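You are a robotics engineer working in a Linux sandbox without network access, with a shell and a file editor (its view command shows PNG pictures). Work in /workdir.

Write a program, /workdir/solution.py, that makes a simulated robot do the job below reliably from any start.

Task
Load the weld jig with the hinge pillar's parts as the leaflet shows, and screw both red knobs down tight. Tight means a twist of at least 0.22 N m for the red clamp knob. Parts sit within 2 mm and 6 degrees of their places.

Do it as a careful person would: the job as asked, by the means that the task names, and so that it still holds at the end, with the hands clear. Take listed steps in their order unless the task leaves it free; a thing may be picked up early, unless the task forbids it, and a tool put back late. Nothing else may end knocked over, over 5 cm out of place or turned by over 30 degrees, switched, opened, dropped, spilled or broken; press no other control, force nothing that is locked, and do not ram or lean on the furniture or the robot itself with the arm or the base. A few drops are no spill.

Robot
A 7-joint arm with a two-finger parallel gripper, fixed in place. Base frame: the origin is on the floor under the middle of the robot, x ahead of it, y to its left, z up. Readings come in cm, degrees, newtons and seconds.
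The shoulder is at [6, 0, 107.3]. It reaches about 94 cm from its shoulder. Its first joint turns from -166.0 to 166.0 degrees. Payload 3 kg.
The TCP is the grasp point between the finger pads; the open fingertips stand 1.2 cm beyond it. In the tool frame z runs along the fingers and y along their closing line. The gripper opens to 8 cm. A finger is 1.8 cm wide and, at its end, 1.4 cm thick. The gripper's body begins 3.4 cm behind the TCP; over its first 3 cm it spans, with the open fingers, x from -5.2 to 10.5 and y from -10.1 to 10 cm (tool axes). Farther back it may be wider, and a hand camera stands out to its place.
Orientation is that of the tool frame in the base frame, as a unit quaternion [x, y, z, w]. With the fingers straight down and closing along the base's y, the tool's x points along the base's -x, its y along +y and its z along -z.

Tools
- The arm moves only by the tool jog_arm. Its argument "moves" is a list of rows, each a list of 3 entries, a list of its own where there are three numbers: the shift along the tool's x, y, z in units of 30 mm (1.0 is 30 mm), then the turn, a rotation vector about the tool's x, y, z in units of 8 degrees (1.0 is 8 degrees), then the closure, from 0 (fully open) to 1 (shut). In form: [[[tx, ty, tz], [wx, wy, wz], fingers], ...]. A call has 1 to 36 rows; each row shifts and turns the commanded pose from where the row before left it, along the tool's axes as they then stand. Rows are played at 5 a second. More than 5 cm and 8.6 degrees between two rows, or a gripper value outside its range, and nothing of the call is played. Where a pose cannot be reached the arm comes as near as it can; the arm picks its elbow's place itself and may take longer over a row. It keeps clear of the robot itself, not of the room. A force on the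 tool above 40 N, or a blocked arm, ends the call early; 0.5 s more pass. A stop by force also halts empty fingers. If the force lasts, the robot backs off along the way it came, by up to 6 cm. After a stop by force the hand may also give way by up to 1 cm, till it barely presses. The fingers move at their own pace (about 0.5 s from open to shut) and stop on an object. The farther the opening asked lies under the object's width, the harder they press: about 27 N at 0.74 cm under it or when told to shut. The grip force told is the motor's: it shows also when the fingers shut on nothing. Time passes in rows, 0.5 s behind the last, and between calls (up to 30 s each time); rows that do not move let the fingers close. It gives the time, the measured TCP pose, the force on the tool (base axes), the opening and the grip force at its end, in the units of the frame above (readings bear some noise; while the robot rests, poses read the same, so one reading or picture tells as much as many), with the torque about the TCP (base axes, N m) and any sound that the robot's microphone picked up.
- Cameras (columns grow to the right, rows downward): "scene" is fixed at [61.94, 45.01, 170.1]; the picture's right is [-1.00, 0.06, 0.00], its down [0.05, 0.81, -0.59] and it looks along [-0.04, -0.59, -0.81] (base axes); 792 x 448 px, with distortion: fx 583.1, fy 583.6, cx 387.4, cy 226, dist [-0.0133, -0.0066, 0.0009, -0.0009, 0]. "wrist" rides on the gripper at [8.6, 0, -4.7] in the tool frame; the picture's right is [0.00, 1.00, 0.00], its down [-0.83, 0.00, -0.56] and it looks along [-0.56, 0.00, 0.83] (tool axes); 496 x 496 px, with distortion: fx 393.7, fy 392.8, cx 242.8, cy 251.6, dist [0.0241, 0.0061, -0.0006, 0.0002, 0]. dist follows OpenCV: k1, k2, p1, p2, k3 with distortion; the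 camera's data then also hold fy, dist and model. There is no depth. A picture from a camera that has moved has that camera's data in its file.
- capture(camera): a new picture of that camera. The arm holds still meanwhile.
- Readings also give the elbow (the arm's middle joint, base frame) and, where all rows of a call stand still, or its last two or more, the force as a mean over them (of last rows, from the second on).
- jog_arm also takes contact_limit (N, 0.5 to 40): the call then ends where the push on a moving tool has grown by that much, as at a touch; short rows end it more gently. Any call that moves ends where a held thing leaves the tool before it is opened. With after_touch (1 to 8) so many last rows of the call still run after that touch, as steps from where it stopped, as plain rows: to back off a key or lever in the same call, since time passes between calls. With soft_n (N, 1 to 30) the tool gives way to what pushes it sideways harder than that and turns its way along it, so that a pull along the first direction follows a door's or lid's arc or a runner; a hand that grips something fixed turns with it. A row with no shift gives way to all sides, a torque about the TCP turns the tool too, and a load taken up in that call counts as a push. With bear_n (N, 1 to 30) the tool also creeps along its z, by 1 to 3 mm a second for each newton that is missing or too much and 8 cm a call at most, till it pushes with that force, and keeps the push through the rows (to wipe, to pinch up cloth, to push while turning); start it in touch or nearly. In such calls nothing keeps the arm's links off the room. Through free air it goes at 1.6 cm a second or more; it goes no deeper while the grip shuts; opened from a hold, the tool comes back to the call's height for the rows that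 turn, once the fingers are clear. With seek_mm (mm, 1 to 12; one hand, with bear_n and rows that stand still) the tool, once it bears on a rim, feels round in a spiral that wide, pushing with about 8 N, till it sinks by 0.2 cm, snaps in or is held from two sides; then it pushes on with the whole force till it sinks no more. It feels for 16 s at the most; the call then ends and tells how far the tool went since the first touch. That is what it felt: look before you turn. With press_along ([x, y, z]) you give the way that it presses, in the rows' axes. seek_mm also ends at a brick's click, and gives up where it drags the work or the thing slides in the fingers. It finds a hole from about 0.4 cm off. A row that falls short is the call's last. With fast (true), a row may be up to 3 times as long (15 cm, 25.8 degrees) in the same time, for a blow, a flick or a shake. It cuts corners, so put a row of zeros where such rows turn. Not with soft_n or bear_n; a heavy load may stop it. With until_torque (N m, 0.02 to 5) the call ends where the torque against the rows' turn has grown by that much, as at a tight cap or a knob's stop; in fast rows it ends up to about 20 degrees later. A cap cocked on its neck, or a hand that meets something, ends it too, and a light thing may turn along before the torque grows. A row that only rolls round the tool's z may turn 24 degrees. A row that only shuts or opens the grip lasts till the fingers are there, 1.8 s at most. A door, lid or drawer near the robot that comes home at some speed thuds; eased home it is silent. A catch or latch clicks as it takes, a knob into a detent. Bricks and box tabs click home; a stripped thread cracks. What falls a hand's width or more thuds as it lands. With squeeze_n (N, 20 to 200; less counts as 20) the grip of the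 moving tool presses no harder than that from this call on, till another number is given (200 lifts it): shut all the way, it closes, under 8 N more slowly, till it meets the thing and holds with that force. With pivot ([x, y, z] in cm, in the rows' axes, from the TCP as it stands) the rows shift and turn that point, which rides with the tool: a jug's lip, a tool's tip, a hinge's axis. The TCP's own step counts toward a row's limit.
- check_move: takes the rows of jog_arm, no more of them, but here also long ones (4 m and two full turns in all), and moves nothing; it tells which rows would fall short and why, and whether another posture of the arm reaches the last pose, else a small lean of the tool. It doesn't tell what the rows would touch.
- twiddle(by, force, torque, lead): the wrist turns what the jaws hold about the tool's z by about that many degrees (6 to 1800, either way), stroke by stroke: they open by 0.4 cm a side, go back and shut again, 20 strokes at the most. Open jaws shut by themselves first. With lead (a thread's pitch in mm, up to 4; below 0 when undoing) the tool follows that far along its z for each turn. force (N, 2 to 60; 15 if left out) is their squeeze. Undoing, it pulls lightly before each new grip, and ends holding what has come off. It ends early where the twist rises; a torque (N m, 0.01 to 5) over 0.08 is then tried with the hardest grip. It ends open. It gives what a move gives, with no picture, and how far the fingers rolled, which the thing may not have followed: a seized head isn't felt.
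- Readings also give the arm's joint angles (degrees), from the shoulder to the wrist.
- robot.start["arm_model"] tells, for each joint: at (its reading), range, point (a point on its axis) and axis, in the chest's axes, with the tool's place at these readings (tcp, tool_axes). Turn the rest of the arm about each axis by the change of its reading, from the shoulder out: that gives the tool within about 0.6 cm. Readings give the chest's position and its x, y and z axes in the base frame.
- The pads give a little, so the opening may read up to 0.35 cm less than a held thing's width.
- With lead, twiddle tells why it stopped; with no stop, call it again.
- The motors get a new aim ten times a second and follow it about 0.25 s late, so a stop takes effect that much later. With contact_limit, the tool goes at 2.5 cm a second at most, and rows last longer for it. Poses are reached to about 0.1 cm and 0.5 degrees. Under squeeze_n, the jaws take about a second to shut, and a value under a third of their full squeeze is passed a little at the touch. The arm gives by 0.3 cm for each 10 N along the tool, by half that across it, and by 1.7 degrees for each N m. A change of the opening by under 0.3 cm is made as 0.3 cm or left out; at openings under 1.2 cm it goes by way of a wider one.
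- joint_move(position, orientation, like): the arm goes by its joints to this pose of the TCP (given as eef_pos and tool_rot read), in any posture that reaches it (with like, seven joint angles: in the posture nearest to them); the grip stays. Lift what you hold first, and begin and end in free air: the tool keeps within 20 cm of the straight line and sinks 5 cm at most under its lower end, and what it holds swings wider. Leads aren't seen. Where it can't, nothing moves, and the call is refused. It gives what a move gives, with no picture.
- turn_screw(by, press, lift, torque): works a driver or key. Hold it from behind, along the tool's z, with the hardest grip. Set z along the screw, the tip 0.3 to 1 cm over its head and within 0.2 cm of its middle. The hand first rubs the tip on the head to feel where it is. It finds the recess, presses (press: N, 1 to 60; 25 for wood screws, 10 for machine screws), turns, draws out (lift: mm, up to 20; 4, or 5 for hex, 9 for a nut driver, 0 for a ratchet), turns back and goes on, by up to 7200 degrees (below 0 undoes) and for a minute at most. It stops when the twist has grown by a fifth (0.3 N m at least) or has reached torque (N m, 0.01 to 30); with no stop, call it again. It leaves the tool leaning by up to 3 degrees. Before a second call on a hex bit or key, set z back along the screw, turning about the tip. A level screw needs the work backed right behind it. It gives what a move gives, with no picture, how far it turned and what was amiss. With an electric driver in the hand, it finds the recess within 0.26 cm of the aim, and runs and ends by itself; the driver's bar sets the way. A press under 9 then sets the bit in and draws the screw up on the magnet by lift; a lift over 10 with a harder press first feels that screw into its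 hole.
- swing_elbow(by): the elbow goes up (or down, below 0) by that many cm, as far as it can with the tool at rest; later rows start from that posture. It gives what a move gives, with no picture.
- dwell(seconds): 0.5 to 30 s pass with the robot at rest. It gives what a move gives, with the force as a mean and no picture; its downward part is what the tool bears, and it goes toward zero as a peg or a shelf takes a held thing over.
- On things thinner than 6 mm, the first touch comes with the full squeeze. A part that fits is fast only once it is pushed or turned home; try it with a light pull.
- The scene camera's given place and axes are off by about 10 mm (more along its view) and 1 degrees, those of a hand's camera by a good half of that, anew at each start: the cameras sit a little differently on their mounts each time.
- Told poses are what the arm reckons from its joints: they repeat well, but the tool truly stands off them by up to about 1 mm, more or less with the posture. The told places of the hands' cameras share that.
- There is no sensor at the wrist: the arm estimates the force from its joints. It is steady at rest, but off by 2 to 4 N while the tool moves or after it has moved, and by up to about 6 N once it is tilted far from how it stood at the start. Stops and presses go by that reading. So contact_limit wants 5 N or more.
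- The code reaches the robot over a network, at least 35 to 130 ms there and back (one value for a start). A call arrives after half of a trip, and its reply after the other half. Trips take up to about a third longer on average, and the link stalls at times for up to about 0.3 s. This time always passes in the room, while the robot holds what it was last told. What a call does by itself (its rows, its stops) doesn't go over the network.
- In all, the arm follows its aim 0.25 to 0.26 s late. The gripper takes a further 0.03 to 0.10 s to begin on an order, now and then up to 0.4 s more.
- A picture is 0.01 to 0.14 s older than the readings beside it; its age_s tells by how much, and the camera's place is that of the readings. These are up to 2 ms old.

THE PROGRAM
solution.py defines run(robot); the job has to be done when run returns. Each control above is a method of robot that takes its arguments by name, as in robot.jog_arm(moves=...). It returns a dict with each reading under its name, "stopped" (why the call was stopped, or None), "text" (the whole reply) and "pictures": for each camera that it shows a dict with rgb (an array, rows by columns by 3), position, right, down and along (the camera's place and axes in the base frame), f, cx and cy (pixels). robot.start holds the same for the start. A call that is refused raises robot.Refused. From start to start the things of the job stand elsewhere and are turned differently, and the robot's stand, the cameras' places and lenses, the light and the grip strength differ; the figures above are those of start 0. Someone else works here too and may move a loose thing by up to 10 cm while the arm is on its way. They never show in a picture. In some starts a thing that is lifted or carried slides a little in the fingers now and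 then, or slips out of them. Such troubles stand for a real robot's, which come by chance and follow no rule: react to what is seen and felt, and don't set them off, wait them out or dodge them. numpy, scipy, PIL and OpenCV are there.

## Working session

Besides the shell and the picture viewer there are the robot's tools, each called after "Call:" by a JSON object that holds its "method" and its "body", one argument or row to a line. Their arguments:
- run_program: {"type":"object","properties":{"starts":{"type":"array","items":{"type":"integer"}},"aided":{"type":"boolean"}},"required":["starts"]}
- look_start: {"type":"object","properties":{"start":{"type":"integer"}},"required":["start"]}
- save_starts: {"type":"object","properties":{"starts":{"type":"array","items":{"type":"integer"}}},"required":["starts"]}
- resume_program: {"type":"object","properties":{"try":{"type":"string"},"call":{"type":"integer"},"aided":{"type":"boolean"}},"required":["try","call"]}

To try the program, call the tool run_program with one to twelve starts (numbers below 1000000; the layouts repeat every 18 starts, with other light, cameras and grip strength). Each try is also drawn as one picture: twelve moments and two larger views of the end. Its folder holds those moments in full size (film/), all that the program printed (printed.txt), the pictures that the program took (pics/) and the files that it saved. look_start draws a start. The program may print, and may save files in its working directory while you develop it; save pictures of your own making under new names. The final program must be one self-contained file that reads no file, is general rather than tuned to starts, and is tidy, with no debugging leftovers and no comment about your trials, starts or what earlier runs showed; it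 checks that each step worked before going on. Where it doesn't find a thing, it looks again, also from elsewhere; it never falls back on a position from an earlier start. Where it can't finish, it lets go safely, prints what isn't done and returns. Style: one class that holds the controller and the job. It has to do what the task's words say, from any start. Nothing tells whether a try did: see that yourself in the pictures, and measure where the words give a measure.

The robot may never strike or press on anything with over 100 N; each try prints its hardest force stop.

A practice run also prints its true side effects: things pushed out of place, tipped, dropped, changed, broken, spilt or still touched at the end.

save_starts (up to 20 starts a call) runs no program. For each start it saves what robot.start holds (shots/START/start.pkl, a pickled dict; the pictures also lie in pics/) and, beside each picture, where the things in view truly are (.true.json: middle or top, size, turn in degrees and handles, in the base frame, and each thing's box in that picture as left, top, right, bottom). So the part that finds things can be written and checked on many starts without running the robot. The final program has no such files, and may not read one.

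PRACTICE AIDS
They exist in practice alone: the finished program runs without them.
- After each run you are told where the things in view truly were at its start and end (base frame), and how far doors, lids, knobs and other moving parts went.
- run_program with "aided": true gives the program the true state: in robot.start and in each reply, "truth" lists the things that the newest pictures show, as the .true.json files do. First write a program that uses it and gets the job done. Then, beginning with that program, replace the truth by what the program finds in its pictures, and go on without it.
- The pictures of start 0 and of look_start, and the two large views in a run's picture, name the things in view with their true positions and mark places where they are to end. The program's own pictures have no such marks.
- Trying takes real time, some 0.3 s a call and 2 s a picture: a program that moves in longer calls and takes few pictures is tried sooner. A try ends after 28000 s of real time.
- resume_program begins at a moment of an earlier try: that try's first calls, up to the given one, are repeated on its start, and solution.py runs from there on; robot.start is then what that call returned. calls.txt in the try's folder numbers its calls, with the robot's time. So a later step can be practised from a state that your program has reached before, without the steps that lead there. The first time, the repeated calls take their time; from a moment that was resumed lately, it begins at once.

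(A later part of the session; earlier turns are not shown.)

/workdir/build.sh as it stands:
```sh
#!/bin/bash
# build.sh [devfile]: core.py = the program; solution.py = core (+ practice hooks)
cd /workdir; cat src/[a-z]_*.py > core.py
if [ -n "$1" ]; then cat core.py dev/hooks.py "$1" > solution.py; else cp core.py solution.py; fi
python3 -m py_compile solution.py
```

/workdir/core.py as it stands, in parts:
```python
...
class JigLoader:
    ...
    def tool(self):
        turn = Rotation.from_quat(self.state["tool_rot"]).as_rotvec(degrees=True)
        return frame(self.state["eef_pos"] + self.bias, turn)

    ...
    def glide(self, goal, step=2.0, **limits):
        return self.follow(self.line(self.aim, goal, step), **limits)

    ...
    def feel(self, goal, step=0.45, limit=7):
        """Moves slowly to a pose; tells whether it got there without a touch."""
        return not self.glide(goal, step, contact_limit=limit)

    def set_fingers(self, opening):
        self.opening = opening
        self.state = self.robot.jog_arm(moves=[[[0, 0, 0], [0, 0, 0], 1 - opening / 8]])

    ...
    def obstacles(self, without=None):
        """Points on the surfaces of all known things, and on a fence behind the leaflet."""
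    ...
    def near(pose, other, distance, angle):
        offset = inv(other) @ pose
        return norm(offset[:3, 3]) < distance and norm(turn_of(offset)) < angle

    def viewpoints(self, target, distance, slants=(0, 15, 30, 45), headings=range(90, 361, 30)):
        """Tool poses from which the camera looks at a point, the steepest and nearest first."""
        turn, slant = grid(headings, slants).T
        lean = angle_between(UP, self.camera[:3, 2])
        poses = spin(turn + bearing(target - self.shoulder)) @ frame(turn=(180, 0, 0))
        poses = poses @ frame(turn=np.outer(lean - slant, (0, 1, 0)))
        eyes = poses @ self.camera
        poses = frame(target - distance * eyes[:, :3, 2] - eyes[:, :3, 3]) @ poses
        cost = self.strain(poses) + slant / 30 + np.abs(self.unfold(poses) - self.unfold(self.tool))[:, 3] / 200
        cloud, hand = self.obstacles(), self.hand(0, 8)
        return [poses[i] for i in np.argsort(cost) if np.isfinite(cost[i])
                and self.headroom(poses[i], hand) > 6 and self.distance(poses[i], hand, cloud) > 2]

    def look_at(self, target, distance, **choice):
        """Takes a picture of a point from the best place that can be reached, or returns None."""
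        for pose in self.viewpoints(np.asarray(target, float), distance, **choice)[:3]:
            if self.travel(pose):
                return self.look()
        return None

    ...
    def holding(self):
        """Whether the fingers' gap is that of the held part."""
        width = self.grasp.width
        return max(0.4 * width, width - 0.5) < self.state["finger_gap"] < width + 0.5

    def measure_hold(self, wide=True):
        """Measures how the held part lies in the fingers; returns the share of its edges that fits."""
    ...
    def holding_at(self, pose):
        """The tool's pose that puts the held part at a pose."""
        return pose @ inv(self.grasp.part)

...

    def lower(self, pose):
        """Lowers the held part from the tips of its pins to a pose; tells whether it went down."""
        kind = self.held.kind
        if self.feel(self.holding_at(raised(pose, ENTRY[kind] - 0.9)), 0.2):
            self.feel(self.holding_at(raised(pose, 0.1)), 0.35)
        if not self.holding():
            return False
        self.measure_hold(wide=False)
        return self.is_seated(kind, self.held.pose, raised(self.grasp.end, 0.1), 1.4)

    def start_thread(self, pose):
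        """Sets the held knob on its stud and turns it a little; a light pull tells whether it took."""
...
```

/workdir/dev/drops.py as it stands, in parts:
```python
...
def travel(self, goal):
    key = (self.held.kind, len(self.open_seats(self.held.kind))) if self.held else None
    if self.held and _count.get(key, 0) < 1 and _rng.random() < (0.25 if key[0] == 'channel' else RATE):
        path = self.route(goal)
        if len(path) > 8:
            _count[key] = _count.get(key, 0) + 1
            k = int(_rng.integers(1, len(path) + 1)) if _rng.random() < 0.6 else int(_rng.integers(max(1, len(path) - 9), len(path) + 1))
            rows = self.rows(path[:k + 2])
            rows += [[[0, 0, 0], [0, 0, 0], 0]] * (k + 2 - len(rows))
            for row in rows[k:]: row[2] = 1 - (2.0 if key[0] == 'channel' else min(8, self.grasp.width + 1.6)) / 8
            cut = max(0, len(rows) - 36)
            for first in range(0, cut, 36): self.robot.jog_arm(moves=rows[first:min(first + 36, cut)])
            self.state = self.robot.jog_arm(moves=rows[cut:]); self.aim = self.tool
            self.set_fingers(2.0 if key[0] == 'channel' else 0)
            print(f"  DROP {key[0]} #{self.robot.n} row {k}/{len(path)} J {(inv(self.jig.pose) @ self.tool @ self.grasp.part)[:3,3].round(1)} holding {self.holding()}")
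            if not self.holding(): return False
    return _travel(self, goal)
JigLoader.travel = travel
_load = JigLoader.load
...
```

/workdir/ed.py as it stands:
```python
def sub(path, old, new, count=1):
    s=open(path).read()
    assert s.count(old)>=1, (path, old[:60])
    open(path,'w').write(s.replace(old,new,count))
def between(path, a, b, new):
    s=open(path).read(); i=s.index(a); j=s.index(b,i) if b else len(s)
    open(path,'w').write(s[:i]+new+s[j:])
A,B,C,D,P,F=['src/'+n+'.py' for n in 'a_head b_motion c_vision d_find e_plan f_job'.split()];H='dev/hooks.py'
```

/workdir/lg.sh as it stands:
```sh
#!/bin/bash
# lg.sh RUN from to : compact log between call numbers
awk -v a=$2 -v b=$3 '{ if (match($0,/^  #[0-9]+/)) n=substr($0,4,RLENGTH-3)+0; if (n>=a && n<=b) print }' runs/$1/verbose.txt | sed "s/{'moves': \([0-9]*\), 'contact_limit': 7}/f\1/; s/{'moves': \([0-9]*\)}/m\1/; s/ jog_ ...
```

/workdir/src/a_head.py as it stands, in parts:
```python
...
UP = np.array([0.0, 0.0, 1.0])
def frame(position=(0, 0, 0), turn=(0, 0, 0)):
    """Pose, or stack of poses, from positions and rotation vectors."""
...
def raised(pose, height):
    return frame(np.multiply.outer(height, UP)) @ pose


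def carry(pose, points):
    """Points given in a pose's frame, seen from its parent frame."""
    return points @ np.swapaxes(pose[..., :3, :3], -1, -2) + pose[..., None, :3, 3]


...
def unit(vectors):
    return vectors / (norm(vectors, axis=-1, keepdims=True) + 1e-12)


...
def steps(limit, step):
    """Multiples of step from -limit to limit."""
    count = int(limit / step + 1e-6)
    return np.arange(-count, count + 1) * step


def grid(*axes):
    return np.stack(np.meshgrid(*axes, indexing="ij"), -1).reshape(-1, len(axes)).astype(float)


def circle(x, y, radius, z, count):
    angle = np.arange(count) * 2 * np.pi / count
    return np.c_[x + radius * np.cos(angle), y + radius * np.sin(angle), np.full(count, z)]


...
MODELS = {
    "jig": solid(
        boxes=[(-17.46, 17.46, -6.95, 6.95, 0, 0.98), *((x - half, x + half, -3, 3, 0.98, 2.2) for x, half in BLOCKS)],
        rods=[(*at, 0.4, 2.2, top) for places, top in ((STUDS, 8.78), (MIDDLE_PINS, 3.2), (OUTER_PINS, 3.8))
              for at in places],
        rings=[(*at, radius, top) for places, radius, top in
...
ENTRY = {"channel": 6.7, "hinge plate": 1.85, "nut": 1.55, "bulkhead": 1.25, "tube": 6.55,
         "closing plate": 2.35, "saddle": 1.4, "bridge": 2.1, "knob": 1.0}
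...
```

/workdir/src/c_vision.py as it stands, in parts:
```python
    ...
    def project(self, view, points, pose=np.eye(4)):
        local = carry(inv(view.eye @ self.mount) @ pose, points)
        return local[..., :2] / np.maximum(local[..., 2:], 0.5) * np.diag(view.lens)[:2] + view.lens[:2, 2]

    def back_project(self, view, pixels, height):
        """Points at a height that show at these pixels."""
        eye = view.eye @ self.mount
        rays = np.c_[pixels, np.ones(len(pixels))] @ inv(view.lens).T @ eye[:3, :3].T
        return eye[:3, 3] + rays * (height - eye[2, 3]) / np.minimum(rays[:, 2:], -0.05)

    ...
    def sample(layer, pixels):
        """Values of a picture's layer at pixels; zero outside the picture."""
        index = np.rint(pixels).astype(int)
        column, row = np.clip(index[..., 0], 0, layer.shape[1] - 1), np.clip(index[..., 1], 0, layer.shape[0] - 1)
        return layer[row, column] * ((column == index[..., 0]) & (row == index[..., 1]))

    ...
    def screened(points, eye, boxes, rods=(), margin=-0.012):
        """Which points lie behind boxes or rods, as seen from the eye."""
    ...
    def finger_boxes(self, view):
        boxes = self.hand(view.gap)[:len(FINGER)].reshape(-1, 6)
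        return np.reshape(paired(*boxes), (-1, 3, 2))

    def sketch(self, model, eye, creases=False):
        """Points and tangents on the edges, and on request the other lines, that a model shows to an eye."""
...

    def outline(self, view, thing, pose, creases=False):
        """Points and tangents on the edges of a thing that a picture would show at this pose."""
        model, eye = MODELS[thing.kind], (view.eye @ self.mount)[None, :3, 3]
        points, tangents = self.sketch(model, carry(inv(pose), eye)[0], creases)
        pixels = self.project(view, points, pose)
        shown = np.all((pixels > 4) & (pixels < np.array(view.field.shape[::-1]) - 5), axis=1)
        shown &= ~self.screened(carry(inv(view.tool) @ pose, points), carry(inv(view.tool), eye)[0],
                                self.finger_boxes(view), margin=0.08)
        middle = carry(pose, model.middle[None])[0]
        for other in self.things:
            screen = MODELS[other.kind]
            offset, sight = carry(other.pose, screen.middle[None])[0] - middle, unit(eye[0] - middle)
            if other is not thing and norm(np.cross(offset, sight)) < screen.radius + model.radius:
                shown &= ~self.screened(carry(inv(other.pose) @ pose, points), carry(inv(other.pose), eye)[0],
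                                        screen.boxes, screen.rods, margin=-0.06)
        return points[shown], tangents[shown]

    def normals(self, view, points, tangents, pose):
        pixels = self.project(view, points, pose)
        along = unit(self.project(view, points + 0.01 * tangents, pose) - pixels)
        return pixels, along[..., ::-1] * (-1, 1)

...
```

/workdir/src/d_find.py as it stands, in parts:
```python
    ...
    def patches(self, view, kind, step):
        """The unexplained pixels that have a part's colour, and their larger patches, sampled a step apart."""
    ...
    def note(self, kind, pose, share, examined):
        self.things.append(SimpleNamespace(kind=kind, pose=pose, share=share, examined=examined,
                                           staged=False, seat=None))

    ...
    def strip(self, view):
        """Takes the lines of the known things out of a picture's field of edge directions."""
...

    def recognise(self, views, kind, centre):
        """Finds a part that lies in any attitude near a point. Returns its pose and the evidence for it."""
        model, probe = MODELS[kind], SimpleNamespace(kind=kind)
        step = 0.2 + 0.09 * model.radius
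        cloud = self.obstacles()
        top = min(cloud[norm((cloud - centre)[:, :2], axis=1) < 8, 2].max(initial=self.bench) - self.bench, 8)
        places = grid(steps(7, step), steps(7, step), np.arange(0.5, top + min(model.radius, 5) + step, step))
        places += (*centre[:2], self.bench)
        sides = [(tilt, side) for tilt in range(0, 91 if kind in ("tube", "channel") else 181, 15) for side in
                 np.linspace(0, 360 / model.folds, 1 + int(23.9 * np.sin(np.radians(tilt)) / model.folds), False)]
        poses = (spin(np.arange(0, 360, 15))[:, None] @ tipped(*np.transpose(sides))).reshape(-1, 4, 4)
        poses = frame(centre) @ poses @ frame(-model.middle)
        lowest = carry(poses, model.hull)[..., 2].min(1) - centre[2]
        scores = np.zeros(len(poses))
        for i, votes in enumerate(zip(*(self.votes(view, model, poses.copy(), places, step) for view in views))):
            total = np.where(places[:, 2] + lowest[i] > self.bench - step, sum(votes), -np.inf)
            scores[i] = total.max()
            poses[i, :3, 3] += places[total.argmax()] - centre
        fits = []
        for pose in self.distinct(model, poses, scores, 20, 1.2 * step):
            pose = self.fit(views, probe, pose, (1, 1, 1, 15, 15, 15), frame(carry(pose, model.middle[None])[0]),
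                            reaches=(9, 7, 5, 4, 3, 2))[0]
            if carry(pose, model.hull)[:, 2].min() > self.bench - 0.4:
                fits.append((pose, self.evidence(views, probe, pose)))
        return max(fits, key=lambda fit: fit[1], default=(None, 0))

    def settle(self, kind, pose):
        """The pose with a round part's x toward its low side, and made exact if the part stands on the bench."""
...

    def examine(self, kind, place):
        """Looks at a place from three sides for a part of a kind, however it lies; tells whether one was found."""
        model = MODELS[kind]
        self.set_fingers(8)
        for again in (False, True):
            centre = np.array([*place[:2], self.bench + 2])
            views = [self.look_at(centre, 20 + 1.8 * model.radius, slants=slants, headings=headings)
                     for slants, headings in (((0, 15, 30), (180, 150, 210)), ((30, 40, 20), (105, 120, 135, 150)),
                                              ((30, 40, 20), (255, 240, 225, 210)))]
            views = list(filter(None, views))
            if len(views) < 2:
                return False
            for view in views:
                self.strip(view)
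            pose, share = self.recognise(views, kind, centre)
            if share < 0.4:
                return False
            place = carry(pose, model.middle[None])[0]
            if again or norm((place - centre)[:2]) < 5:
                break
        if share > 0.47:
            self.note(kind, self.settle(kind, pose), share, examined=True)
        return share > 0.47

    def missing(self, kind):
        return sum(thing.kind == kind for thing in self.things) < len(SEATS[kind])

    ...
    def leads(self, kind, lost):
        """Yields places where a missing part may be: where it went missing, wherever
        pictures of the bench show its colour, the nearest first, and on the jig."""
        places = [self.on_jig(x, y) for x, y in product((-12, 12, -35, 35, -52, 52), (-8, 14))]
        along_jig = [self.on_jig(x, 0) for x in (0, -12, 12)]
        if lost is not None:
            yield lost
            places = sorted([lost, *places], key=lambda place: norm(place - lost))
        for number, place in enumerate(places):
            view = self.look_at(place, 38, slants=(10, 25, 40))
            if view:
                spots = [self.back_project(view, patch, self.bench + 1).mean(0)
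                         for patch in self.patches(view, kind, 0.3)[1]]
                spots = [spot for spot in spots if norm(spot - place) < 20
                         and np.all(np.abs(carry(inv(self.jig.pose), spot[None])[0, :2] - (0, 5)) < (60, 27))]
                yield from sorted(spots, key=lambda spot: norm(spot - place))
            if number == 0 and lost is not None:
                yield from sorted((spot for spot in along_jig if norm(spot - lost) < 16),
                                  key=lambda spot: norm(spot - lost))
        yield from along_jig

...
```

```bash
cd /workdir && ./lg.sh 016_start11 31 58 200; grep calibrated runs/016_start11/verbose.txt | cut -c1-220; ./lg.sh 016_start11 140 151 200
```

```text
 #31 look ['pick', 'g']
 channel 0.84 moved [-0.09 -0.05 0. 0. -0. 0.02] J [-28.2 8.95 0. -0. 0. -89.71] te [ 0.01 -0. 0.09] yaw -0.4 tilt 0
 #32 m3 [27.05, 69.85, 80.9] F[0.5, -0.7, -0.1] gap 2.6 0.0 
 #33 f8 [27.03, 69.73, 77.56] F[-0.2, -0.4, 0.7] gap 2.6 0.0 
 felt True [ 0.02 -0.03 0.05 -0.02 -0.26 0.1 ]
 #34 f4 [27.01, 69.79, 76.83] F[0.1, 0.2, 0.5] gap 2.6 0.0 
 felt True [-0.01 0.02 -0.02 -0.02 -0.26 0.1 ]
 #35 m1 [27.02, 69.77, 76.83] F[0.5, -0.4, 0.8] gap 4.59 0.1 
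 #36 {'moves': 6, 'contact_limit': 16} [27.01, 69.73, 79.58] F[0.7, -0.4, -7.4] gap 4.59 0.1 
 felt True [ 0.04 -0.03 0.24 0.05 -0. 0.06]
 #37 look ['measure_hold', 'check_hold']
 channel 0.67 moved [-0.04 0.02 -0.05 -0.34 0.02 -0.02] J [-28.23 8.98 2.82 -0.15 0.36 -89.74] te [ 0. -0.03 0.07] yaw -0.4 tilt 0
 check_hold True #37 channel
 pick channel True #37
 #38 m36 [40.72, 43.53, 86.63] F[0.2, -0.4, -6.6] gap 4.59 0.0 
 travel True #38 channel
 #39 look ['measure_hold', 'check_hold']
 channel 0.78 moved [ 0.05 -0.01 -0.04 0.66 0.25 0.05] J [ 0.01 0.05 9.89 0.68 -0.23 0. ] te [0.03 0.03 0. ] yaw -0.1 tilt 0
 check_hold True #39 channel
 has_room True #39 channel
 #40 m1 [40.71, 43.53, 86.64] F[0.2, -0.4, -6.6] gap 4.59 0.0 
 #41 f2 [40.72, 43.52, 86.04] F[0.1, -0.4, -5.6] gap 4.59 0.0 
 felt True [-0.01 -0.02 -0.01 -0.02 -0.11 -0. ]
 #42 f7 [40.7, 43.49, 84.79] F[-0.3, 0.8, -5.1] gap 4.59 0.0 
 felt True [-0. 0.01 -0.01 -0.02 -0.11 0.1 ]
 #43 f17 [40.69, 43.49, 82.78] F[-0.2, 0.1, -5.5] gap 4.59 0.1 ROW 7: touch
 felt False [-0.01 -0. -3.7 -0.07 -0.21 0.1 ]
 #44 look ['measure_hold', 'lower']
 channel 0.80 moved [ 0.06 -0.01 -0.04 0.79 0.24 0.07] J [ 0.03 0.02 6.03 0.79 -0.2 -0.11] te [ 0.04 0.06 -0.04] yaw 0.0 tilt 0
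 lower False #44 channel
 #45 m8 [40.75, 43.48, 86.74] F[0.7, 0.0, -7.1] gap 4.59 0.1 
 #46 look ['measure_hold', 'check_hold']
 channel 0.78 moved [ 0.05 -0.01 -0.04 0.73 0.25 -0.01] J [ 0.05 0.06 9.95 0.76 -0.25 0.06] te [0.1 0.05 0.04] yaw -0.2 tilt 0
 check_hold True #46 channel
 has_room True #46 channel
 #47 m1 [40.75, 43.49, 86.72] F[0.7, 0.1, -6.9] gap 4.59 0.0 
 #48 f2 [40.74, 43.52, 86.04] F[0.6, 0.5, -5.4] gap 4.59 0.1 
 felt True [ 0. -0.04 -0.01 -0.02 -0.11 -0. ]
 #49 f7 [40.69, 43.52, 84.75] F[0.3, 0.2, -4.7] gap 4.59 0.1 
 felt True [-0.03 -0. 0.03 0.26 0.27 -0. ]
 #50 f17 [40.64, 43.54, 84.18] F[0.0, 0.9, -5.4] gap 4.59 0.1 ROW 4: touch
 felt False [-0.08 -0.01 -5.1 0.14 0.57 0.1 ]
 #51 look ['measure_hold', 'lower']
 channel 0.81 moved [ 0.06 -0.02 -0.05 0.9 0.25 -0.02] J [ 0. 0.04 7.44 1.1 -0.81 -0.04] te [ 0.05 0.02 -0.05] yaw -0.0 tilt 1
 lower False #51 channel
 #52 m5 [40.7, 43.5, 86.66] F[0.0, 0.5, -6.1] gap 4.59 0.0 
 #53 look ['measure_hold', 'check_hold']
 channel 0.80 moved [ 0.05 -0.02 -0.04 0.8 0.23 -0.05] J [ 0.04 0.04 9.94 1.07 -0.77 0.04] te [ 0.03 0.06 -0.05] yaw -0.1 tilt 1
 check_hold True #53 channel
 has_room True #53 channel
 #54 m1 [40.96, 43.43, 86.73] F[0.2, 0.7, -5.3] gap 4.59 0.0 
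 #55 f2 [40.88, 43.54, 86.04] F[-0.1, 0.5, -5.1] gap 4.59 0.0 
 felt True [-0.03 -0.03 -0.01 0.02 -0. 0.1 ]
 #56 f7 [40.93, 43.54, 85.65] F[-0.3, -0.1, 1.5] gap 4.59 0.0 ROW 6: touch
 felt False [ 0. -0.07 -0.87 -0.08 0.04 0.1 ]
 #57 look ['measure_hold', 'lower']
 channel 0.76 moved [ 0.05 -0.01 -0.04 0.83 0.18 0. ] J [ 0.19 0.18 8.91 0.76 -0.27 -0.03] te [ 0.01 0.06 -0.02] yaw -0.1 tilt 0
 lower False #57 channel
 #58 m3 [40.87, 43.53, 86.51] F[0.0, 0.6, -7.0] gap 4.59 0.0 
  calibrated True jig [ 40.646  43.453  73.933   0.     -0.    -44.905] mount [ 0.184  0.012  0.407 -0.646  0.121  0.151] bias [-0.03  -0.067 -0.028] cam [ 8.592  0.009 -4.782] [2.4s]
 #140 m36 [39.73, 41.85, 86.92] F[-0.3, -1.0, -5.5] gap 4.59 0.0 
 #141 m3 [41.06, 43.21, 86.48] F[1.1, -0.3, -5.0] gap 4.59 0.1 
 travel True #141 channel
 #142 look ['measure_hold', 'check_hold']
 channel 0.75 moved [ 0.04 -0. -0.02 0.41 0.18 -0.03] J [ 0.05 0.05 9.92 0.44 -0.11 -0.17] te [ 0.09 0.05 -0.02] yaw 0.1 tilt 0
 check_hold True #142 channel
 has_room True #142 channel
 #143 m1 [41.07, 43.19, 86.53] F[1.0, -0.9, -5.4] gap 4.59 0.1 
 #144 f2 [41.05, 43.21, 85.87] F[1.5, -0.7, -5.0] gap 4.59 0.1 
 felt True [ 0.04 -0.04 -0.03 0.2 0.1 -0.07]
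 #145 f7 [41.0, 43.19, 84.58] F[0.4, -1.1, -4.6] gap 4.59 0.1 
 felt True [ 0.01 0.01 0.01 0.2 0.1 -0.07]
 #146 f17 [40.98, 43.22, 78.86] F[-1.4, -0.8, -3.6] gap 4.59 0.1 
 felt True [-0.02 0. 0.03 0.16 -0.01 0.03]
 #147 look ['measure_hold', 'lower']
 channel 0.49 moved [ 0.11 -0.02 -0.01 0.34 1.76 0.26] J [ 0.08 0.02 2.29 0.55 -1.81 -0.22] te [0.02 0.07 0. ] yaw 0.1 tilt 0
 lower True #147 channel
 insert True #147
 #148 m1 [40.99, 43.22, 79.0] F[-0.4, -0.3, -0.3] gap 3.29 0.0 
 #149 m5 [41.06, 43.14, 82.01] F[0.0, 0.1, -2.0] gap 3.29 0.0 
 #150 m2 [40.99, 43.14, 85.96] F[1.1, 1.0, -0.5] gap 3.29 0.1 
 #151 look ['inspect', 'g']
 channel 0.90 moved [ 0.04 0.01 0.06 0.09 -0.13 -0.02] J [ 0.02 0.04 2.26 0.16 -0.03 -0.02] te [0.01 0.04 0.04] yaw -0.1 tilt 0
 inspect channel True #151
 load channel True #151
 plan hinge plate r 81.2 cost 2.25 w 0.3 tcp [ 2.95 -2. 2.05] pick [141. -6. -14.] put [188. 11. -11.] tilt 0->0
```

```bash
cd /workdir && python3 - <<'E'
from ed import *
between(C,'    def outline(self','    def normals','''    def hidden(self, points, eye, without=None):
        """Which points lie behind known things, as seen from the eye."""
        hidden = np.zeros(len(points), bool)
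        middle = points.mean(0)
        radius = norm(points - middle, axis=1).max()
        for thing in self.things:
            model, own = MODELS[thing.kind], inv(thing.pose)
            offset = carry(thing.pose, model.middle[None])[0] - middle
            if thing is not without and norm(np.cross(offset, unit(eye - middle))) < model.radius + radius:
                hidden |= self.screened(carry(own, points), carry(own, eye[None])[0], model.boxes, model.rods, -0.06)
        return hidden

    def outline(self, view, thing, pose, creases=False):
        """Points and tangents on the edges of a thing that a picture would show at this pose."""
        eye = (view.eye @ self.mount)[None, :3, 3]
        points, tangents = self.sketch(MODELS[thing.kind], carry(inv(pose), eye)[0], creases)
        pixels = self.project(view, points, pose)
        shown = np.all((pixels > 4) & (pixels < np.array(view.field.shape[::-1]) - 5), axis=1)
        if shown.any():
            shown &= ~self.hidden(carry(pose, points), eye[0], without=thing)
            shown &= ~self.screened(carry(inv(view.tool) @ pose, points), carry(inv(view.tool), eye)[0],
                                    self.finger_boxes(view), margin=0.08)
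        return points[shown], tangents[shown]

''')
sub(B,'''        cloud, hand = self.obstacles(), self.hand(0, 8)
''','''        cost += [2 * self.hidden(target + circle(0, 0, 0.8, 0, 6), eye).mean() for eye in (poses @ self.camera)[:, :3, 3]]
        cloud, hand = self.obstacles(), self.hand(0, 8)
''')
sub(D,'''    def recognise(self, views, kind, centre):''','''    def likely_places(self, views, model, centre, step):
        """Points around a centre, up to where a part can lie, that are in sight and show the part's colour."""
        cloud = self.obstacles()
        top = min(cloud[norm((cloud - centre)[:, :2], axis=1) < 8, 2].max(initial=self.bench) - self.bench, 8)
        places = grid(steps(7, step), steps(7, step), np.arange(0.5, top + min(model.radius, 5) + step, step))
        places += (*centre[:2], self.bench)
        masks = [cv2.morphologyEx(self.mask(view, model.colour), cv2.MORPH_OPEN, np.ones((2, 2))) for view in views]
        places = places[sum(self.sample(cv2.dilate(mask, np.ones((21, 21))), self.project(view, places))
                            for view, mask in zip(views, masks)) >= 2]
        if len(places):
            places = places[~np.all([self.hidden(places + 0.3 * UP, view.eye[:3, 3]) for view in views], 0)]
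        return places

    def recognise(self, views, kind, centre):''')
between(D,'''        cloud = self.obstacles()
        top = min(cloud[norm((cloud - centre)[:, :2], axis=1) < 8, 2].max(initial=self.bench) - self.bench, 8)
        places = grid(steps(7, step), steps(7, step), np.arange(0.5, top + min(model.radius, 5) + step, step))
        places += (*centre[:2], self.bench)
        sides''','        sides = [','''        places = self.likely_places(views, model, centre, step)
        if not len(places):
            return None, 0
''')
between(D,'    def examine(self','    def missing','''    def examine(self, kind, place):
        """Looks at a place from three sides for a part of a kind, however it lies; tells whether one was found.
        A faint or far find is looked at once more. Grey parts need more evidence, as the jig is grey too."""
        model, centre = MODELS[kind], np.array([*place[:2], self.bench + 2])
        needed = 0.11 if model.colour == "grey" else 0.05
        self.set_fingers(8)
        for again in (False, True):
            views = [self.look_at(centre, 19 + 1.8 * model.radius - 3 * again, slants=slants, headings=headings)
                     for slants, headings in (((0, 15, 30), (180, 150, 210, 340)), ((30, 40, 20), range(90, 151, 15)),
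                                              ((30, 40, 20), range(210, 301, 15)))]
            views = list(filter(None, views))
            for view in views:
                self.strip(view)
            pose, evidence = self.recognise(views, kind, centre)
            if evidence < needed / 2:
                return False
            looked_at, centre = centre, carry(pose, model.middle[None])[0]
            if evidence > 0.25 and norm(centre - looked_at) < 6:
                break
        if evidence > needed:
            self.note(kind, self.settle(kind, pose), 1.0, examined=True)
        return evidence > needed

''')
sub(D,'''        masks = [cv2.morphologyEx(self.mask(view, model.colour), cv2.MORPH_OPEN, np.ones((2, 2))) for view in views]
        places = places[sum(self.sample(cv2.dilate(mask, np.ones((21, 21))), self.project(view, places))
                            for view, mask in zip(views, masks)) >= 2]
''','''        coloured = np.zeros(len(places))
        for view in views:
            mask = cv2.morphologyEx(self.mask(view, model.colour), cv2.MORPH_OPEN, np.ones((2, 2)))
            coloured += self.sample(cv2.dilate(mask, np.ones((21, 21))), self.project(view, places))
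        places = places[coloured >= 2]
''')
between(D,'                spots = [self.back_project(view, patch','                yield from sorted(spots','''                patches = [self.back_project(view, patch, self.bench + 1) for patch in self.patches(view, kind, 0.3)[1]]
                spots = [patch.mean(0) for patch in patches if np.ptp(patch, axis=0).max() < 2 * MODELS[kind].radius + 4
                         and np.all(np.abs(carry(inv(self.jig.pose), patch).mean(0)[:2] - (0, 5)) < (58, 25.5))]
''')
between(F,'    def lower(self','        if not self.holding():\n            return False\n        self.measure_hold(wide','''    def lower(self, pose):
        """Lowers the held part from the tips of its pins to a pose; tells whether it went down.
        Where it rubs on the way, it is eased a little and goes on."""
        kind, goal = self.held.kind, self.holding_at(raised(pose, 0.1))
        if self.feel(raised(goal, ENTRY[kind] - 1), 0.2):
            for shift in circle(0, 0, 0.05, 0.15, 4):
                if self.feel(goal, 0.35, 8) or not self.holding() or self.near(self.tool, goal, 0.25, 3):
                    break
                goal = self.holding_at(raised(frame(shift * (1, 1, 0)) @ pose, 0.1))
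                self.glide(raised(goal, self.tool[2, 3] - goal[2, 3] + shift[2]))
''')
E
./build.sh dev/drops.py;awk 'length>120{print FILENAME": "FNR}' src/*.py
export OMP_NUM_THREADS=1; (python3 t_rec.py neg 016_start12:157,580,586,619 016_start6:111,570,582,663,676 016_start4 > tmp/neg.txt &) ; python3 t_rec.py pos 016_start1:76,490 016_start2:49,58 016_start6 016_start11:90,192,523,533; sleep 45; cut -c1-60 tmp/neg.txt
```

```text
src/b_motion.py: 237
start1 76 hinge plate ev 0.34 sh 0.77 J [40.1 -8.5  1.1] tilt 2 | err 0.19 tilt 0 9s
start1 490 hinge plate ev 0.38 sh 0.80 J [47.5 -1.6  1.2] tilt 2 | err 0.21 tilt 0 8s
start2 49 channel ev 0.23 sh 0.65 J [-12.7   3.6   7.1] tilt 24 | err 0.17 tilt 24 11s
start2 58 channel ev 0.30 sh 0.69 J [-12.7   3.5   7.2] tilt 24 | err 0.13 tilt 24 11s
start6 89 hinge plate ev 0.24 sh 0.64 J [-10.6   9.8   1.6] tilt 10 | err 0.18 tilt 10 9s
start6 98 hinge plate ev 0.30 sh 0.69 J [-10.6   9.8   1.6] tilt 9 | err 0.17 tilt 10 9s
start6 104 hinge plate ev 0.27 sh 0.65 J [-10.6   9.8   1.6] tilt 10 | err 0.18 tilt 10 11s
start6 564 nut ev 0.13 sh 0.49 J [-10.2  -6.4   1.9] tilt 106 | err 0.16 tilt 106 3s
start6 670 nut ev 0.07 sh 0.39 J [-10.2  -6.4   2. ] tilt 106 | err 0.20 tilt 106 5s
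start6 683 nut ev -0.06 sh 0.28 J [-10.3  -6.4   1.6] tilt 40 | err 0.32 tilt 106 5s
start6 807 nut ev 0.07 sh 0.44 J [-10.2  -6.4   1.9] tilt 107 | err 0.16 tilt 106 5s
start11 90 channel ev 0.50 sh 0.88 J [-26.7   8.3   1.4] tilt 0 | err 0.17 tilt 0 10s
start11 192 hinge plate ev 0.39 sh 0.74 J [  9.9 -14.4   2.1] tilt 20 | err 0.09 tilt 21 11s
start11 523 nut ev 0.42 sh 0.73 J [ 14.2 -11.8   0.7] tilt 1 | err 0.05 tilt 0 4s
start11 533 nut ev -0.04 sh 0.38 J [ 6.3 -5.7  1.4] tilt 124 | err 7.47 tilt 0 4s
start12 157 hinge plate ev 0.05 sh 0.42 J [-11.9   0.4   2.5
start12 580 nut ev -0.05 sh 0.32 J [ 4.8 -5.3  1. ] tilt 106
start12 586 nut ev -0.03 sh 0.34 J [  9.8 -10.6   0.7] tilt 
start12 619 nut ev -0.06 sh 0.24 J [13.3 11.   1.1] tilt 75 
start6 111 hinge plate ev 0.03 sh 0.44 J [-12.5  22.    4.5]
start6 570 nut ev -0.04 sh 0.20 J [-6.8 11.6  1.6] tilt 88 |
start6 582 nut ev -0.01 sh 0.31 J [-6.7 11.6  2.1] tilt 96 |
start6 663 nut ev -0.03 sh 0.34 J [ 2.6 15.1  2.3] tilt 82 |
start6 676 nut ev -0.08 sh 0.22 J [-10.4  -7.3   3.4] tilt 7
start4 96 hinge plate ev -0.05 sh 0.24 J [-57.3  -7.2   4.5]
start4 105 hinge plate ev -0.07 sh 0.14 J [6.6 3.1 4.4] tilt
start4 111 hinge plate ev -0.09 sh 0.22 J [4.6 0.8 8.3] tilt
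start4 118 hinge plate ev -0.01 sh 0.33 J [-11.9   0.4   2.3
start4 125 hinge plate ev -0.01 sh 0.36 J [9.5 2.1 4. ] tilt
start4 332 hinge plate ev -0.07 sh 0.31 J [-41.1 -23.4   3.6
start4 352 hinge plate ev -0.02 sh 0.24 J [60.5 -1.7  4.8] t
start4 408 hinge plate ev 0.02 sh 0.27 J [61.8 -7.9  5.1] ti
start4 458 hinge plate ev 0.04 sh 0.48 J [-56.7  -0.3   4.9]
start4 468 hinge plate ev 0.06 sh 0.54 J [-57.6   5.5   3.9]
```

```bash
cd /workdir && ls && wc -l src/*.py dev/*.py && cat build.sh && cat src/a_head.py
```

```text
__pycache__
base.py
build.sh
c1.py
core.py
dev
ed.py
geo.py
lg.sh
lv.py
m1.py
m2.py
m3.py
m4.py
m5.py
meas.py
mont.py
pics
runs
rv.py
shots
solution.py
src
src_v1
start0
t_all.py
t_dbg.py
t_det.py
t_far.py
t_hold.py
t_plan.py
t_rec.py
t_rec0.py
t_route.py
t_stage.py
t_stage2.py
t_zoom.py
tmp
  250 src/a_head.py
  247 src/b_motion.py
  216 src/c_vision.py
  339 src/d_find.py
  142 src/e_plan.py
  267 src/f_job.py
   32 dev/drops.py
    3 dev/full.py
   84 dev/hooks.py
   20 dev/knob.py
   25 dev/servo.py
    8 dev/t1.py
 1633 total
#!/bin/bash
# build.sh [devfile]: core.py = the program; solution.py = core (+ practice hooks)
cd /workdir; cat src/[a-z]_*.py > core.py
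if [ -n "$1" ]; then cat core.py dev/hooks.py "$1" > solution.py; else cp core.py solution.py; fi
python3 -m py_compile solution.py
"""Loads the hinge pillar's parts into the weld jig and screws both clamp knobs tight.

The wrist camera is calibrated on the jig, and every part is found by fitting the edges
of its model to the pictures: on the bench, in the fingers and on its seat.
Lengths are in cm and angles in degrees; a pose is a 4 x 4 matrix in the base frame.
"""
from itertools import combinations, product
from types import SimpleNamespace

import cv2
import numpy as np
from numpy.linalg import inv, norm
from scipy.spatial.transform import Rotation

UP = np.array([0.0, 0.0, 1.0])


def frame(position=(0, 0, 0), turn=(0, 0, 0)):
    """Pose, or stack of poses, from positions and rotation vectors."""
    position, turn = np.broadcast_arrays(np.asarray(position, float), np.asarray(turn, float))
    pose = np.zeros(position.shape[:-1] + (4, 4))
    matrices = Rotation.from_rotvec(turn.reshape(-1, 3).copy(), degrees=True).as_matrix()
    pose[..., :3, :3] = matrices.reshape(position.shape + (3,))
    pose[..., :3, 3] = position
    pose[..., 3, 3] = 1
    return pose


def spin(angle):
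    """Turn, or stack of turns, about z."""
    return frame(turn=np.multiply.outer(angle, UP))


def raised(pose, height):
    return frame(np.multiply.outer(height, UP)) @ pose


def carry(pose, points):
    """Points given in a pose's frame, seen from its parent frame."""
    return points @ np.swapaxes(pose[..., :3, :3], -1, -2) + pose[..., None, :3, 3]


def turn_of(pose):
    return Rotation.from_matrix(pose[..., :3, :3]).as_rotvec(degrees=True)


def unit(vectors):
    return vectors / (norm(vectors, axis=-1, keepdims=True) + 1e-12)


def dot(first, second):
    return np.sum(first * second, axis=-1)


def angle_between(first, second):
    return np.degrees(np.arccos(np.clip(dot(first, second), -1, 1)))


def bearing(vectors):
    return np.degrees(np.arctan2(vectors[..., 1], vectors[..., 0]))


def steps(limit, step):
    """Multiples of step from -limit to limit."""
    count = int(limit / step + 1e-6)
    return np.arange(-count, count + 1) * step


def grid(*axes):
    return np.stack(np.meshgrid(*axes, indexing="ij"), -1).reshape(-1, len(axes)).astype(float)


def circle(x, y, radius, z, count):
    angle = np.arange(count) * 2 * np.pi / count
    return np.c_[x + radius * np.cos(angle), y + radius * np.sin(angle), np.full(count, z)]


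def paired(*boxes):
    """The boxes and their mirror images across y = 0."""
    return [*boxes, *((x0, x1, -y1, -y0, z0, z1) for x0, x1, y0, y1, z0, z1 in boxes)]


def hat(length, crown, brim, height, sheet, flipped=False):
    """Boxes of a sheet bent to a hat section that runs along x."""
    top, foot = (height - sheet, height), (0, sheet)
    if flipped:
        top, foot = foot, top
    return [(-length, length, -crown, crown, *top),
            *paired((-length, length, crown - sheet, crown, 0, height),
                    (-length, length, crown - sheet, brim, *foot))]


def tipped(tilt, side):
    """Attitude of a part that is tipped from upright toward a side of its own."""
    return frame(turn=np.multiply.outer(tilt, (0, 1, 0))) @ spin(-np.asarray(side))


def solid(boxes=(), rods=(), rings=(), marks=(), spacing=0.35, mesh=0.4, colour=None, folds=1):
    """Model made of boxes (x0, x1, y0, y1, z0, z1), upright rods (x, y, r, z0, z1), visible circles (x, y, r, z)
    and patches of print or small detail (x0, x1, y0, y1, z), the same after each of so many folds of a turn about z.
    It holds points on its surface and in its body, and points with tangents on its sharp edges and other lines."""
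    boxes, rods = np.reshape(boxes, (-1, 3, 2)).astype(float), np.reshape(rods, (-1, 5))
    edges, creases, surface, body, corners = [], [], [], [], []
    for box in boxes:
        for axis, (low, high) in enumerate(box):
            count = int(np.ceil((high - low) / spacing))
            lines = list(box)
            lines[axis] = low + (high - low) * (np.arange(count) + 0.5) / count
            points = grid(*lines)
            surface.append(points)
            if high - low > 0.45:
                inside = np.abs(points[:, None] - boxes.mean(2)) < np.ptp(boxes, axis=2) / 2 + 0.01
                sharp = inside.all(2).sum(1) == 1
                line = np.c_[points, np.tile(np.eye(3)[axis], (len(points), 1))]
                edges.append(line[sharp])
                creases.append(line[~sharp])
        surface.append(grid(*(np.arange(low + 0.3, high, mesh) if high - low > 0.5 else [high]
                              for low, high in box[:2]), box[2, 1:]))
        body.append(grid(*(low + (high - low) * np.array([0.15, 0.5, 0.85] if high - low > 2.5 else [0.5])
                           for low, high in box)))
        corners.append(grid(*box))
    for x, y, radius, low, high in rods:
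        surface += [circle(x, y, radius, z, int(8 + 10 * radius)) for z in np.append(np.arange(high, low, -0.5), low)]
        body.append(circle(x, y, 0.78 * radius, high, 8))
        corners.append(np.vstack([circle(x, y, radius, z, 16) for z in (low, high)]))
    for x, y, radius, z in rings:
        points = circle(x, y, radius, z, int(np.clip(45 * radius, 10, 48)))
        edges.append(np.c_[points, unit(np.cross(UP, points - (x, y, z)))])
        surface.append(circle(x, y, radius, z, 8))
    for (x0, x1, y0, y1, z), tangent in product(marks, circle(0, 0, 1, 0, 8)[:4]):
        creases.append(grid(np.arange(x0, x1 + 0.1, 0.3), np.arange(y0, y1 + 0.1, 0.3), [z], *tangent[:, None]))
    hull = np.vstack(corners)
    bounds = np.c_[hull.min(0), hull.max(0)]
    volumes = np.r_[np.ptp(boxes, axis=2).prod(1), np.pi * rods[:, 2] ** 2 * (rods[:, 4] - rods[:, 3])]
    return SimpleNamespace(boxes=boxes, rods=rods, edges=np.vstack(edges), lines=np.vstack(edges + creases),
                           surface=np.vstack(surface), body=np.vstack(body), corners=corners, hull=hull,
                           bounds=bounds, middle=bounds.mean(1), radius=norm(hull - bounds.mean(1), axis=1).max(),
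                           balance=np.average([piece.mean(0) for piece in corners], 0, volumes),
                           colour=colour, folds=folds, twins=spin(np.arange(folds) * 360 / folds))


# The jig's frame lies on the bench under its middle, x along it and y away from the robot.
BLOCKS = [(0, 2.6), (-5.8, 1.2), (5.8, 1.2), (-10.6, 1.8), (10.6, 1.8)]
BOLTS = list(product((-16.3, 16.3), (-5.65, 5.65)))
STUDS = [(-5.8, 0), (5.8, 0)]
MIDDLE_PINS = [(-1.6, 0), (1.6, 0)]
OUTER_PINS = list(product((-10.6, 10.6), (-1.6, 1.6)))

MODELS = {
    "jig": solid(
        boxes=[(-17.46, 17.46, -6.95, 6.95, 0, 0.98), *((x - half, x + half, -3, 3, 0.98, 2.2) for x, half in BLOCKS)],
        rods=[(*at, 0.4, 2.2, top) for places, top in ((STUDS, 8.78), (MIDDLE_PINS, 3.2), (OUTER_PINS, 3.8))
              for at in places],
        rings=[(*at, radius, top) for places, radius, top in
               ((STUDS, 0.3, 8.88), (MIDDLE_PINS, 0.18, 3.6), (OUTER_PINS, 0.18, 4.2)) for at in places],
        marks=[(-5.5, 5.5, -6.8, -5.6, 0.99), *((x - 0.75, x + 0.75, y - 0.75, y + 0.75, 1.2) for x, y in BOLTS)],
        mesh=1.2),
    "leaflet": solid(boxes=[(-21, 21, 0, 0.05, 0, 29.7)], spacing=0.6, mesh=1.2),
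    "channel": solid(
        boxes=hat(14.5, 3.75, 5.2, 2.95, 0.15, flipped=True),
        rings=[(*at, 0.47, z) for at in STUDS + MIDDLE_PINS + OUTER_PINS for z in (0, 0.15)],
        mesh=1.2, colour="grey", folds=2),
    "hinge plate": solid(
        boxes=[(-2.6, 3.1, -3.1, 3.1, 0, 0.3), (2.8, 3.1, -3.1, 3.1, 0, 2.2)],
        rings=[(0, y, 0.47, z) for y in (-1.6, 1.6) for z in (0, 0.3)],
        colour="grey", folds=1),
    "nut": solid(
        rods=[(0, 0, 0.8, 0.22, 1.25), (0, 0, 1.1, 0, 0.22)],
        rings=[(0, 0, 0.8, 1.25), (0, 0, 0.45, 1.25), (0, 0, 1.1, 0.22), (0, 0, 1.1, 0), (0, 0, 0.45, 0)],
        colour="yellow", folds=24),
    "bulkhead": solid(
        boxes=[(-1.2, 1.5, -3.4, 3.4, 0, 0.2), (1.3, 1.5, -3.4, 3.4, 0, 2.6)],
        rings=[(0, 0, 0.47, z) for z in (0, 0.2)],
        colour="brown", folds=1),
    "tube": solid(
        rods=[(0, 0, 0.9, 0, 4.2)],
        rings=[(0, 0, radius, z) for radius in (0.88, 0.55) for z in (0, 4.2)],
        colour="grey", folds=24),
    "closing plate": solid(
        boxes=hat(7.8, 2.08, 5.2, 1.55, 0.15), rods=[(0, 0, 0.4, 1.55, 2.2)],
        rings=[(*at, 0.47, z) for at in STUDS for z in (1.4, 1.55)] + [(0, 0, 0.18, 2.55)],
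        mesh=0.8, colour="grey", folds=2),
    "saddle": solid(
        boxes=hat(1.7, 2.35, 4.2, 1.6, 0.18), rings=[(0, 0, 0.47, z) for z in (1.42, 1.6)],
        colour="grey", folds=2),
    "bridge": solid(
        boxes=[(-1.1, 1.1, -5, 5, 1.5, 2.6), *paired((-1.1, 1.1, 2.3, 5, 0, 1.5))],
        rings=[(0, 0, 0.55, 2.6), (0, 0, 0.55, 1.5)],
        colour="yellow", folds=2),
    "knob": solid(
        rods=[(0, 0, 1.7, 1.1, 2.2), (0, 0, 1.5, 2.2, 2.4), (0, 0, 0.9, 0, 1.1)],
        rings=[(0, 0, 1.7, 1.1), (0, 0, 1.7, 2.2), (0, 0, 1.5, 2.4), (0, 0, 0.9, 0)],
        colour="red", folds=24),
}

# The leaflet's steps in their order: each kind of part with its seats (x, y, z, turn) on the jig.
SEATS = {
    "channel": [(0, 0, 2.2, 0)],
    "hinge plate": [(10.6, 0, 2.35, 0), (-10.6, 0, 2.35, 180)],
    "nut": [(*at, 2.65, 0) for at in OUTER_PINS],
    "bulkhead": [(1.6, 0, 2.35, 0), (-1.6, 0, 2.35, 180)],
    "tube": [(*at, 2.35, 0) for at in STUDS],
    "closing plate": [(0, 0, 5.15, 0)],
    "saddle": [(0, 0, 5.3, 0)],
    "bridge": [(*at, 5.3, 0) for at in STUDS],
    "knob": [(*at, 7.9, 0) for at in STUDS],
}

# Height over its seat at which a part meets the tips of its pins.
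ENTRY = {"channel": 6.7, "hinge plate": 1.85, "nut": 1.55, "bulkhead": 1.25, "tube": 6.55,
         "closing plate": 2.35, "saddle": 1.4, "bridge": 2.1, "knob": 1.0}

# Twists in N m to ask of a knob, call by call; the lower ones serve a grip that slips at the higher.
KNOB_TORQUES = [0.32] * 4 + [0.28, 0.25]

# Faces to grip: the axis to close along, their middle, half length and half height, and the opening on them.
# The first pair serves to fit a part, the others to take it up after a fall.
# The channel is too wide for the fingers, so they are spread inside it.
GRIPS = {
    "channel": [("y", (0, 0, 2.25), 0.6, 0.7, 4.6)],
    "hinge plate": [("x", (2.95, 0, 1.3), 3.1, 0.9, 0.3), ("y", (2.7, 0, 1.1), 0.4, 1.1, 6.2),
                    ("y", (0.25, 0, 0.15), 2.85, 0.15, 6.2), ("z", (0, 0, 0.15), 2.6, 3.1, 0.3)],
    "nut": [("y", (0, 0, 0.72), 0.25, 0.5, 1.6), ("y", (0, 0, 0.11), 0.25, 0.11, 2.2),
            ("z", (0, 0, 0.625), 0.7, 0.7, 1.25)],
    "bulkhead": [("x", (1.4, 0, 1.45), 3.4, 1.15, 0.2), ("y", (1.3, 0, 1.3), 0.2, 1.3, 6.8),
                 ("y", (0.15, 0, 0.2), 1.35, 0.2, 6.8), ("z", (0.05, 0, 0.1), 1.25, 3.4, 0.2)],
    "tube": [("y", (0, 0, 2.1), 0.25, 2.1, 1.8), ("z", (0, 0, 2.1), 0.7, 0.7, 4.2)],
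    "closing plate": [("y", (0, 0, 0.85), 4, 0.6, 4.16)],
    "saddle": [("y", (0, 0, 0.9), 1.7, 0.6, 4.7), ("x", (0, 2.26, 0.8), 0.5, 0.8, 3.4)],
    "bridge": [("x", (0, 0, 2.05), 5, 0.55, 2.2), ("z", (0, 3.65, 1.3), 1.1, 1.35, 2.6)],
    "knob": [("y", (0, 0, 1.65), 0.25, 0.55, 3.4), ("z", (0, 0, 1.2), 0.7, 0.7, 2.4)],
}

# Other ways in which a part rests on the bench: its tilt, the side it is tipped to, and the moves that right it.
RESTS = {
    "hinge plate": [(90, 0, 1), (90, 90, 1), (90, -90, 1), (161, 180, 2)],
    "nut": [(106, 0, 1), (180, 0, 2)],
    "bulkhead": [(90, 0, 1), (90, 90, 1), (90, -90, 1), (136, 180, 2)],
    "tube": [(90, 0, 1)],
    "saddle": [(90, 0, 1), (180, 0, 2)],
    "bridge": [(90, 90, 1), (90, 0, 2), (180, 0, 2)],
    "knob": [(90, 0, 1), (180, 0, 2)],
}

# The hand's half at y > 0 as boxes in the tool frame; a finger's y counts from its pad.
FINGER = np.reshape([(-0.9, 0.9, 0, 1.35, -0.55, 1.2), (-0.95, 0.95, 0, 1.7, -1.05, -0.55),
                     (-1.0, 1.0, 0, 2.0, -1.4, -1.05), (-1.05, 1.05, 0, 2.65, -3.4, -1.4)], (-1, 3, 2))
PALM = np.reshape([(-2.05, 2.05, -1, 10.1, -5.2, -3.4), (-2.7, 2.7, -1, 10.3, -10, -5.2),
                   (-5.25, -2, -1, 1.6, -7.6, -4.1), (7.2, 11.4, -1, 1.4, -7.7, -3.8),
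                   (2, 9, -1, 1.4, -10, -5.8), (-6, 6, -1, 6, -32, -9.5)], (-1, 3, 2))
```

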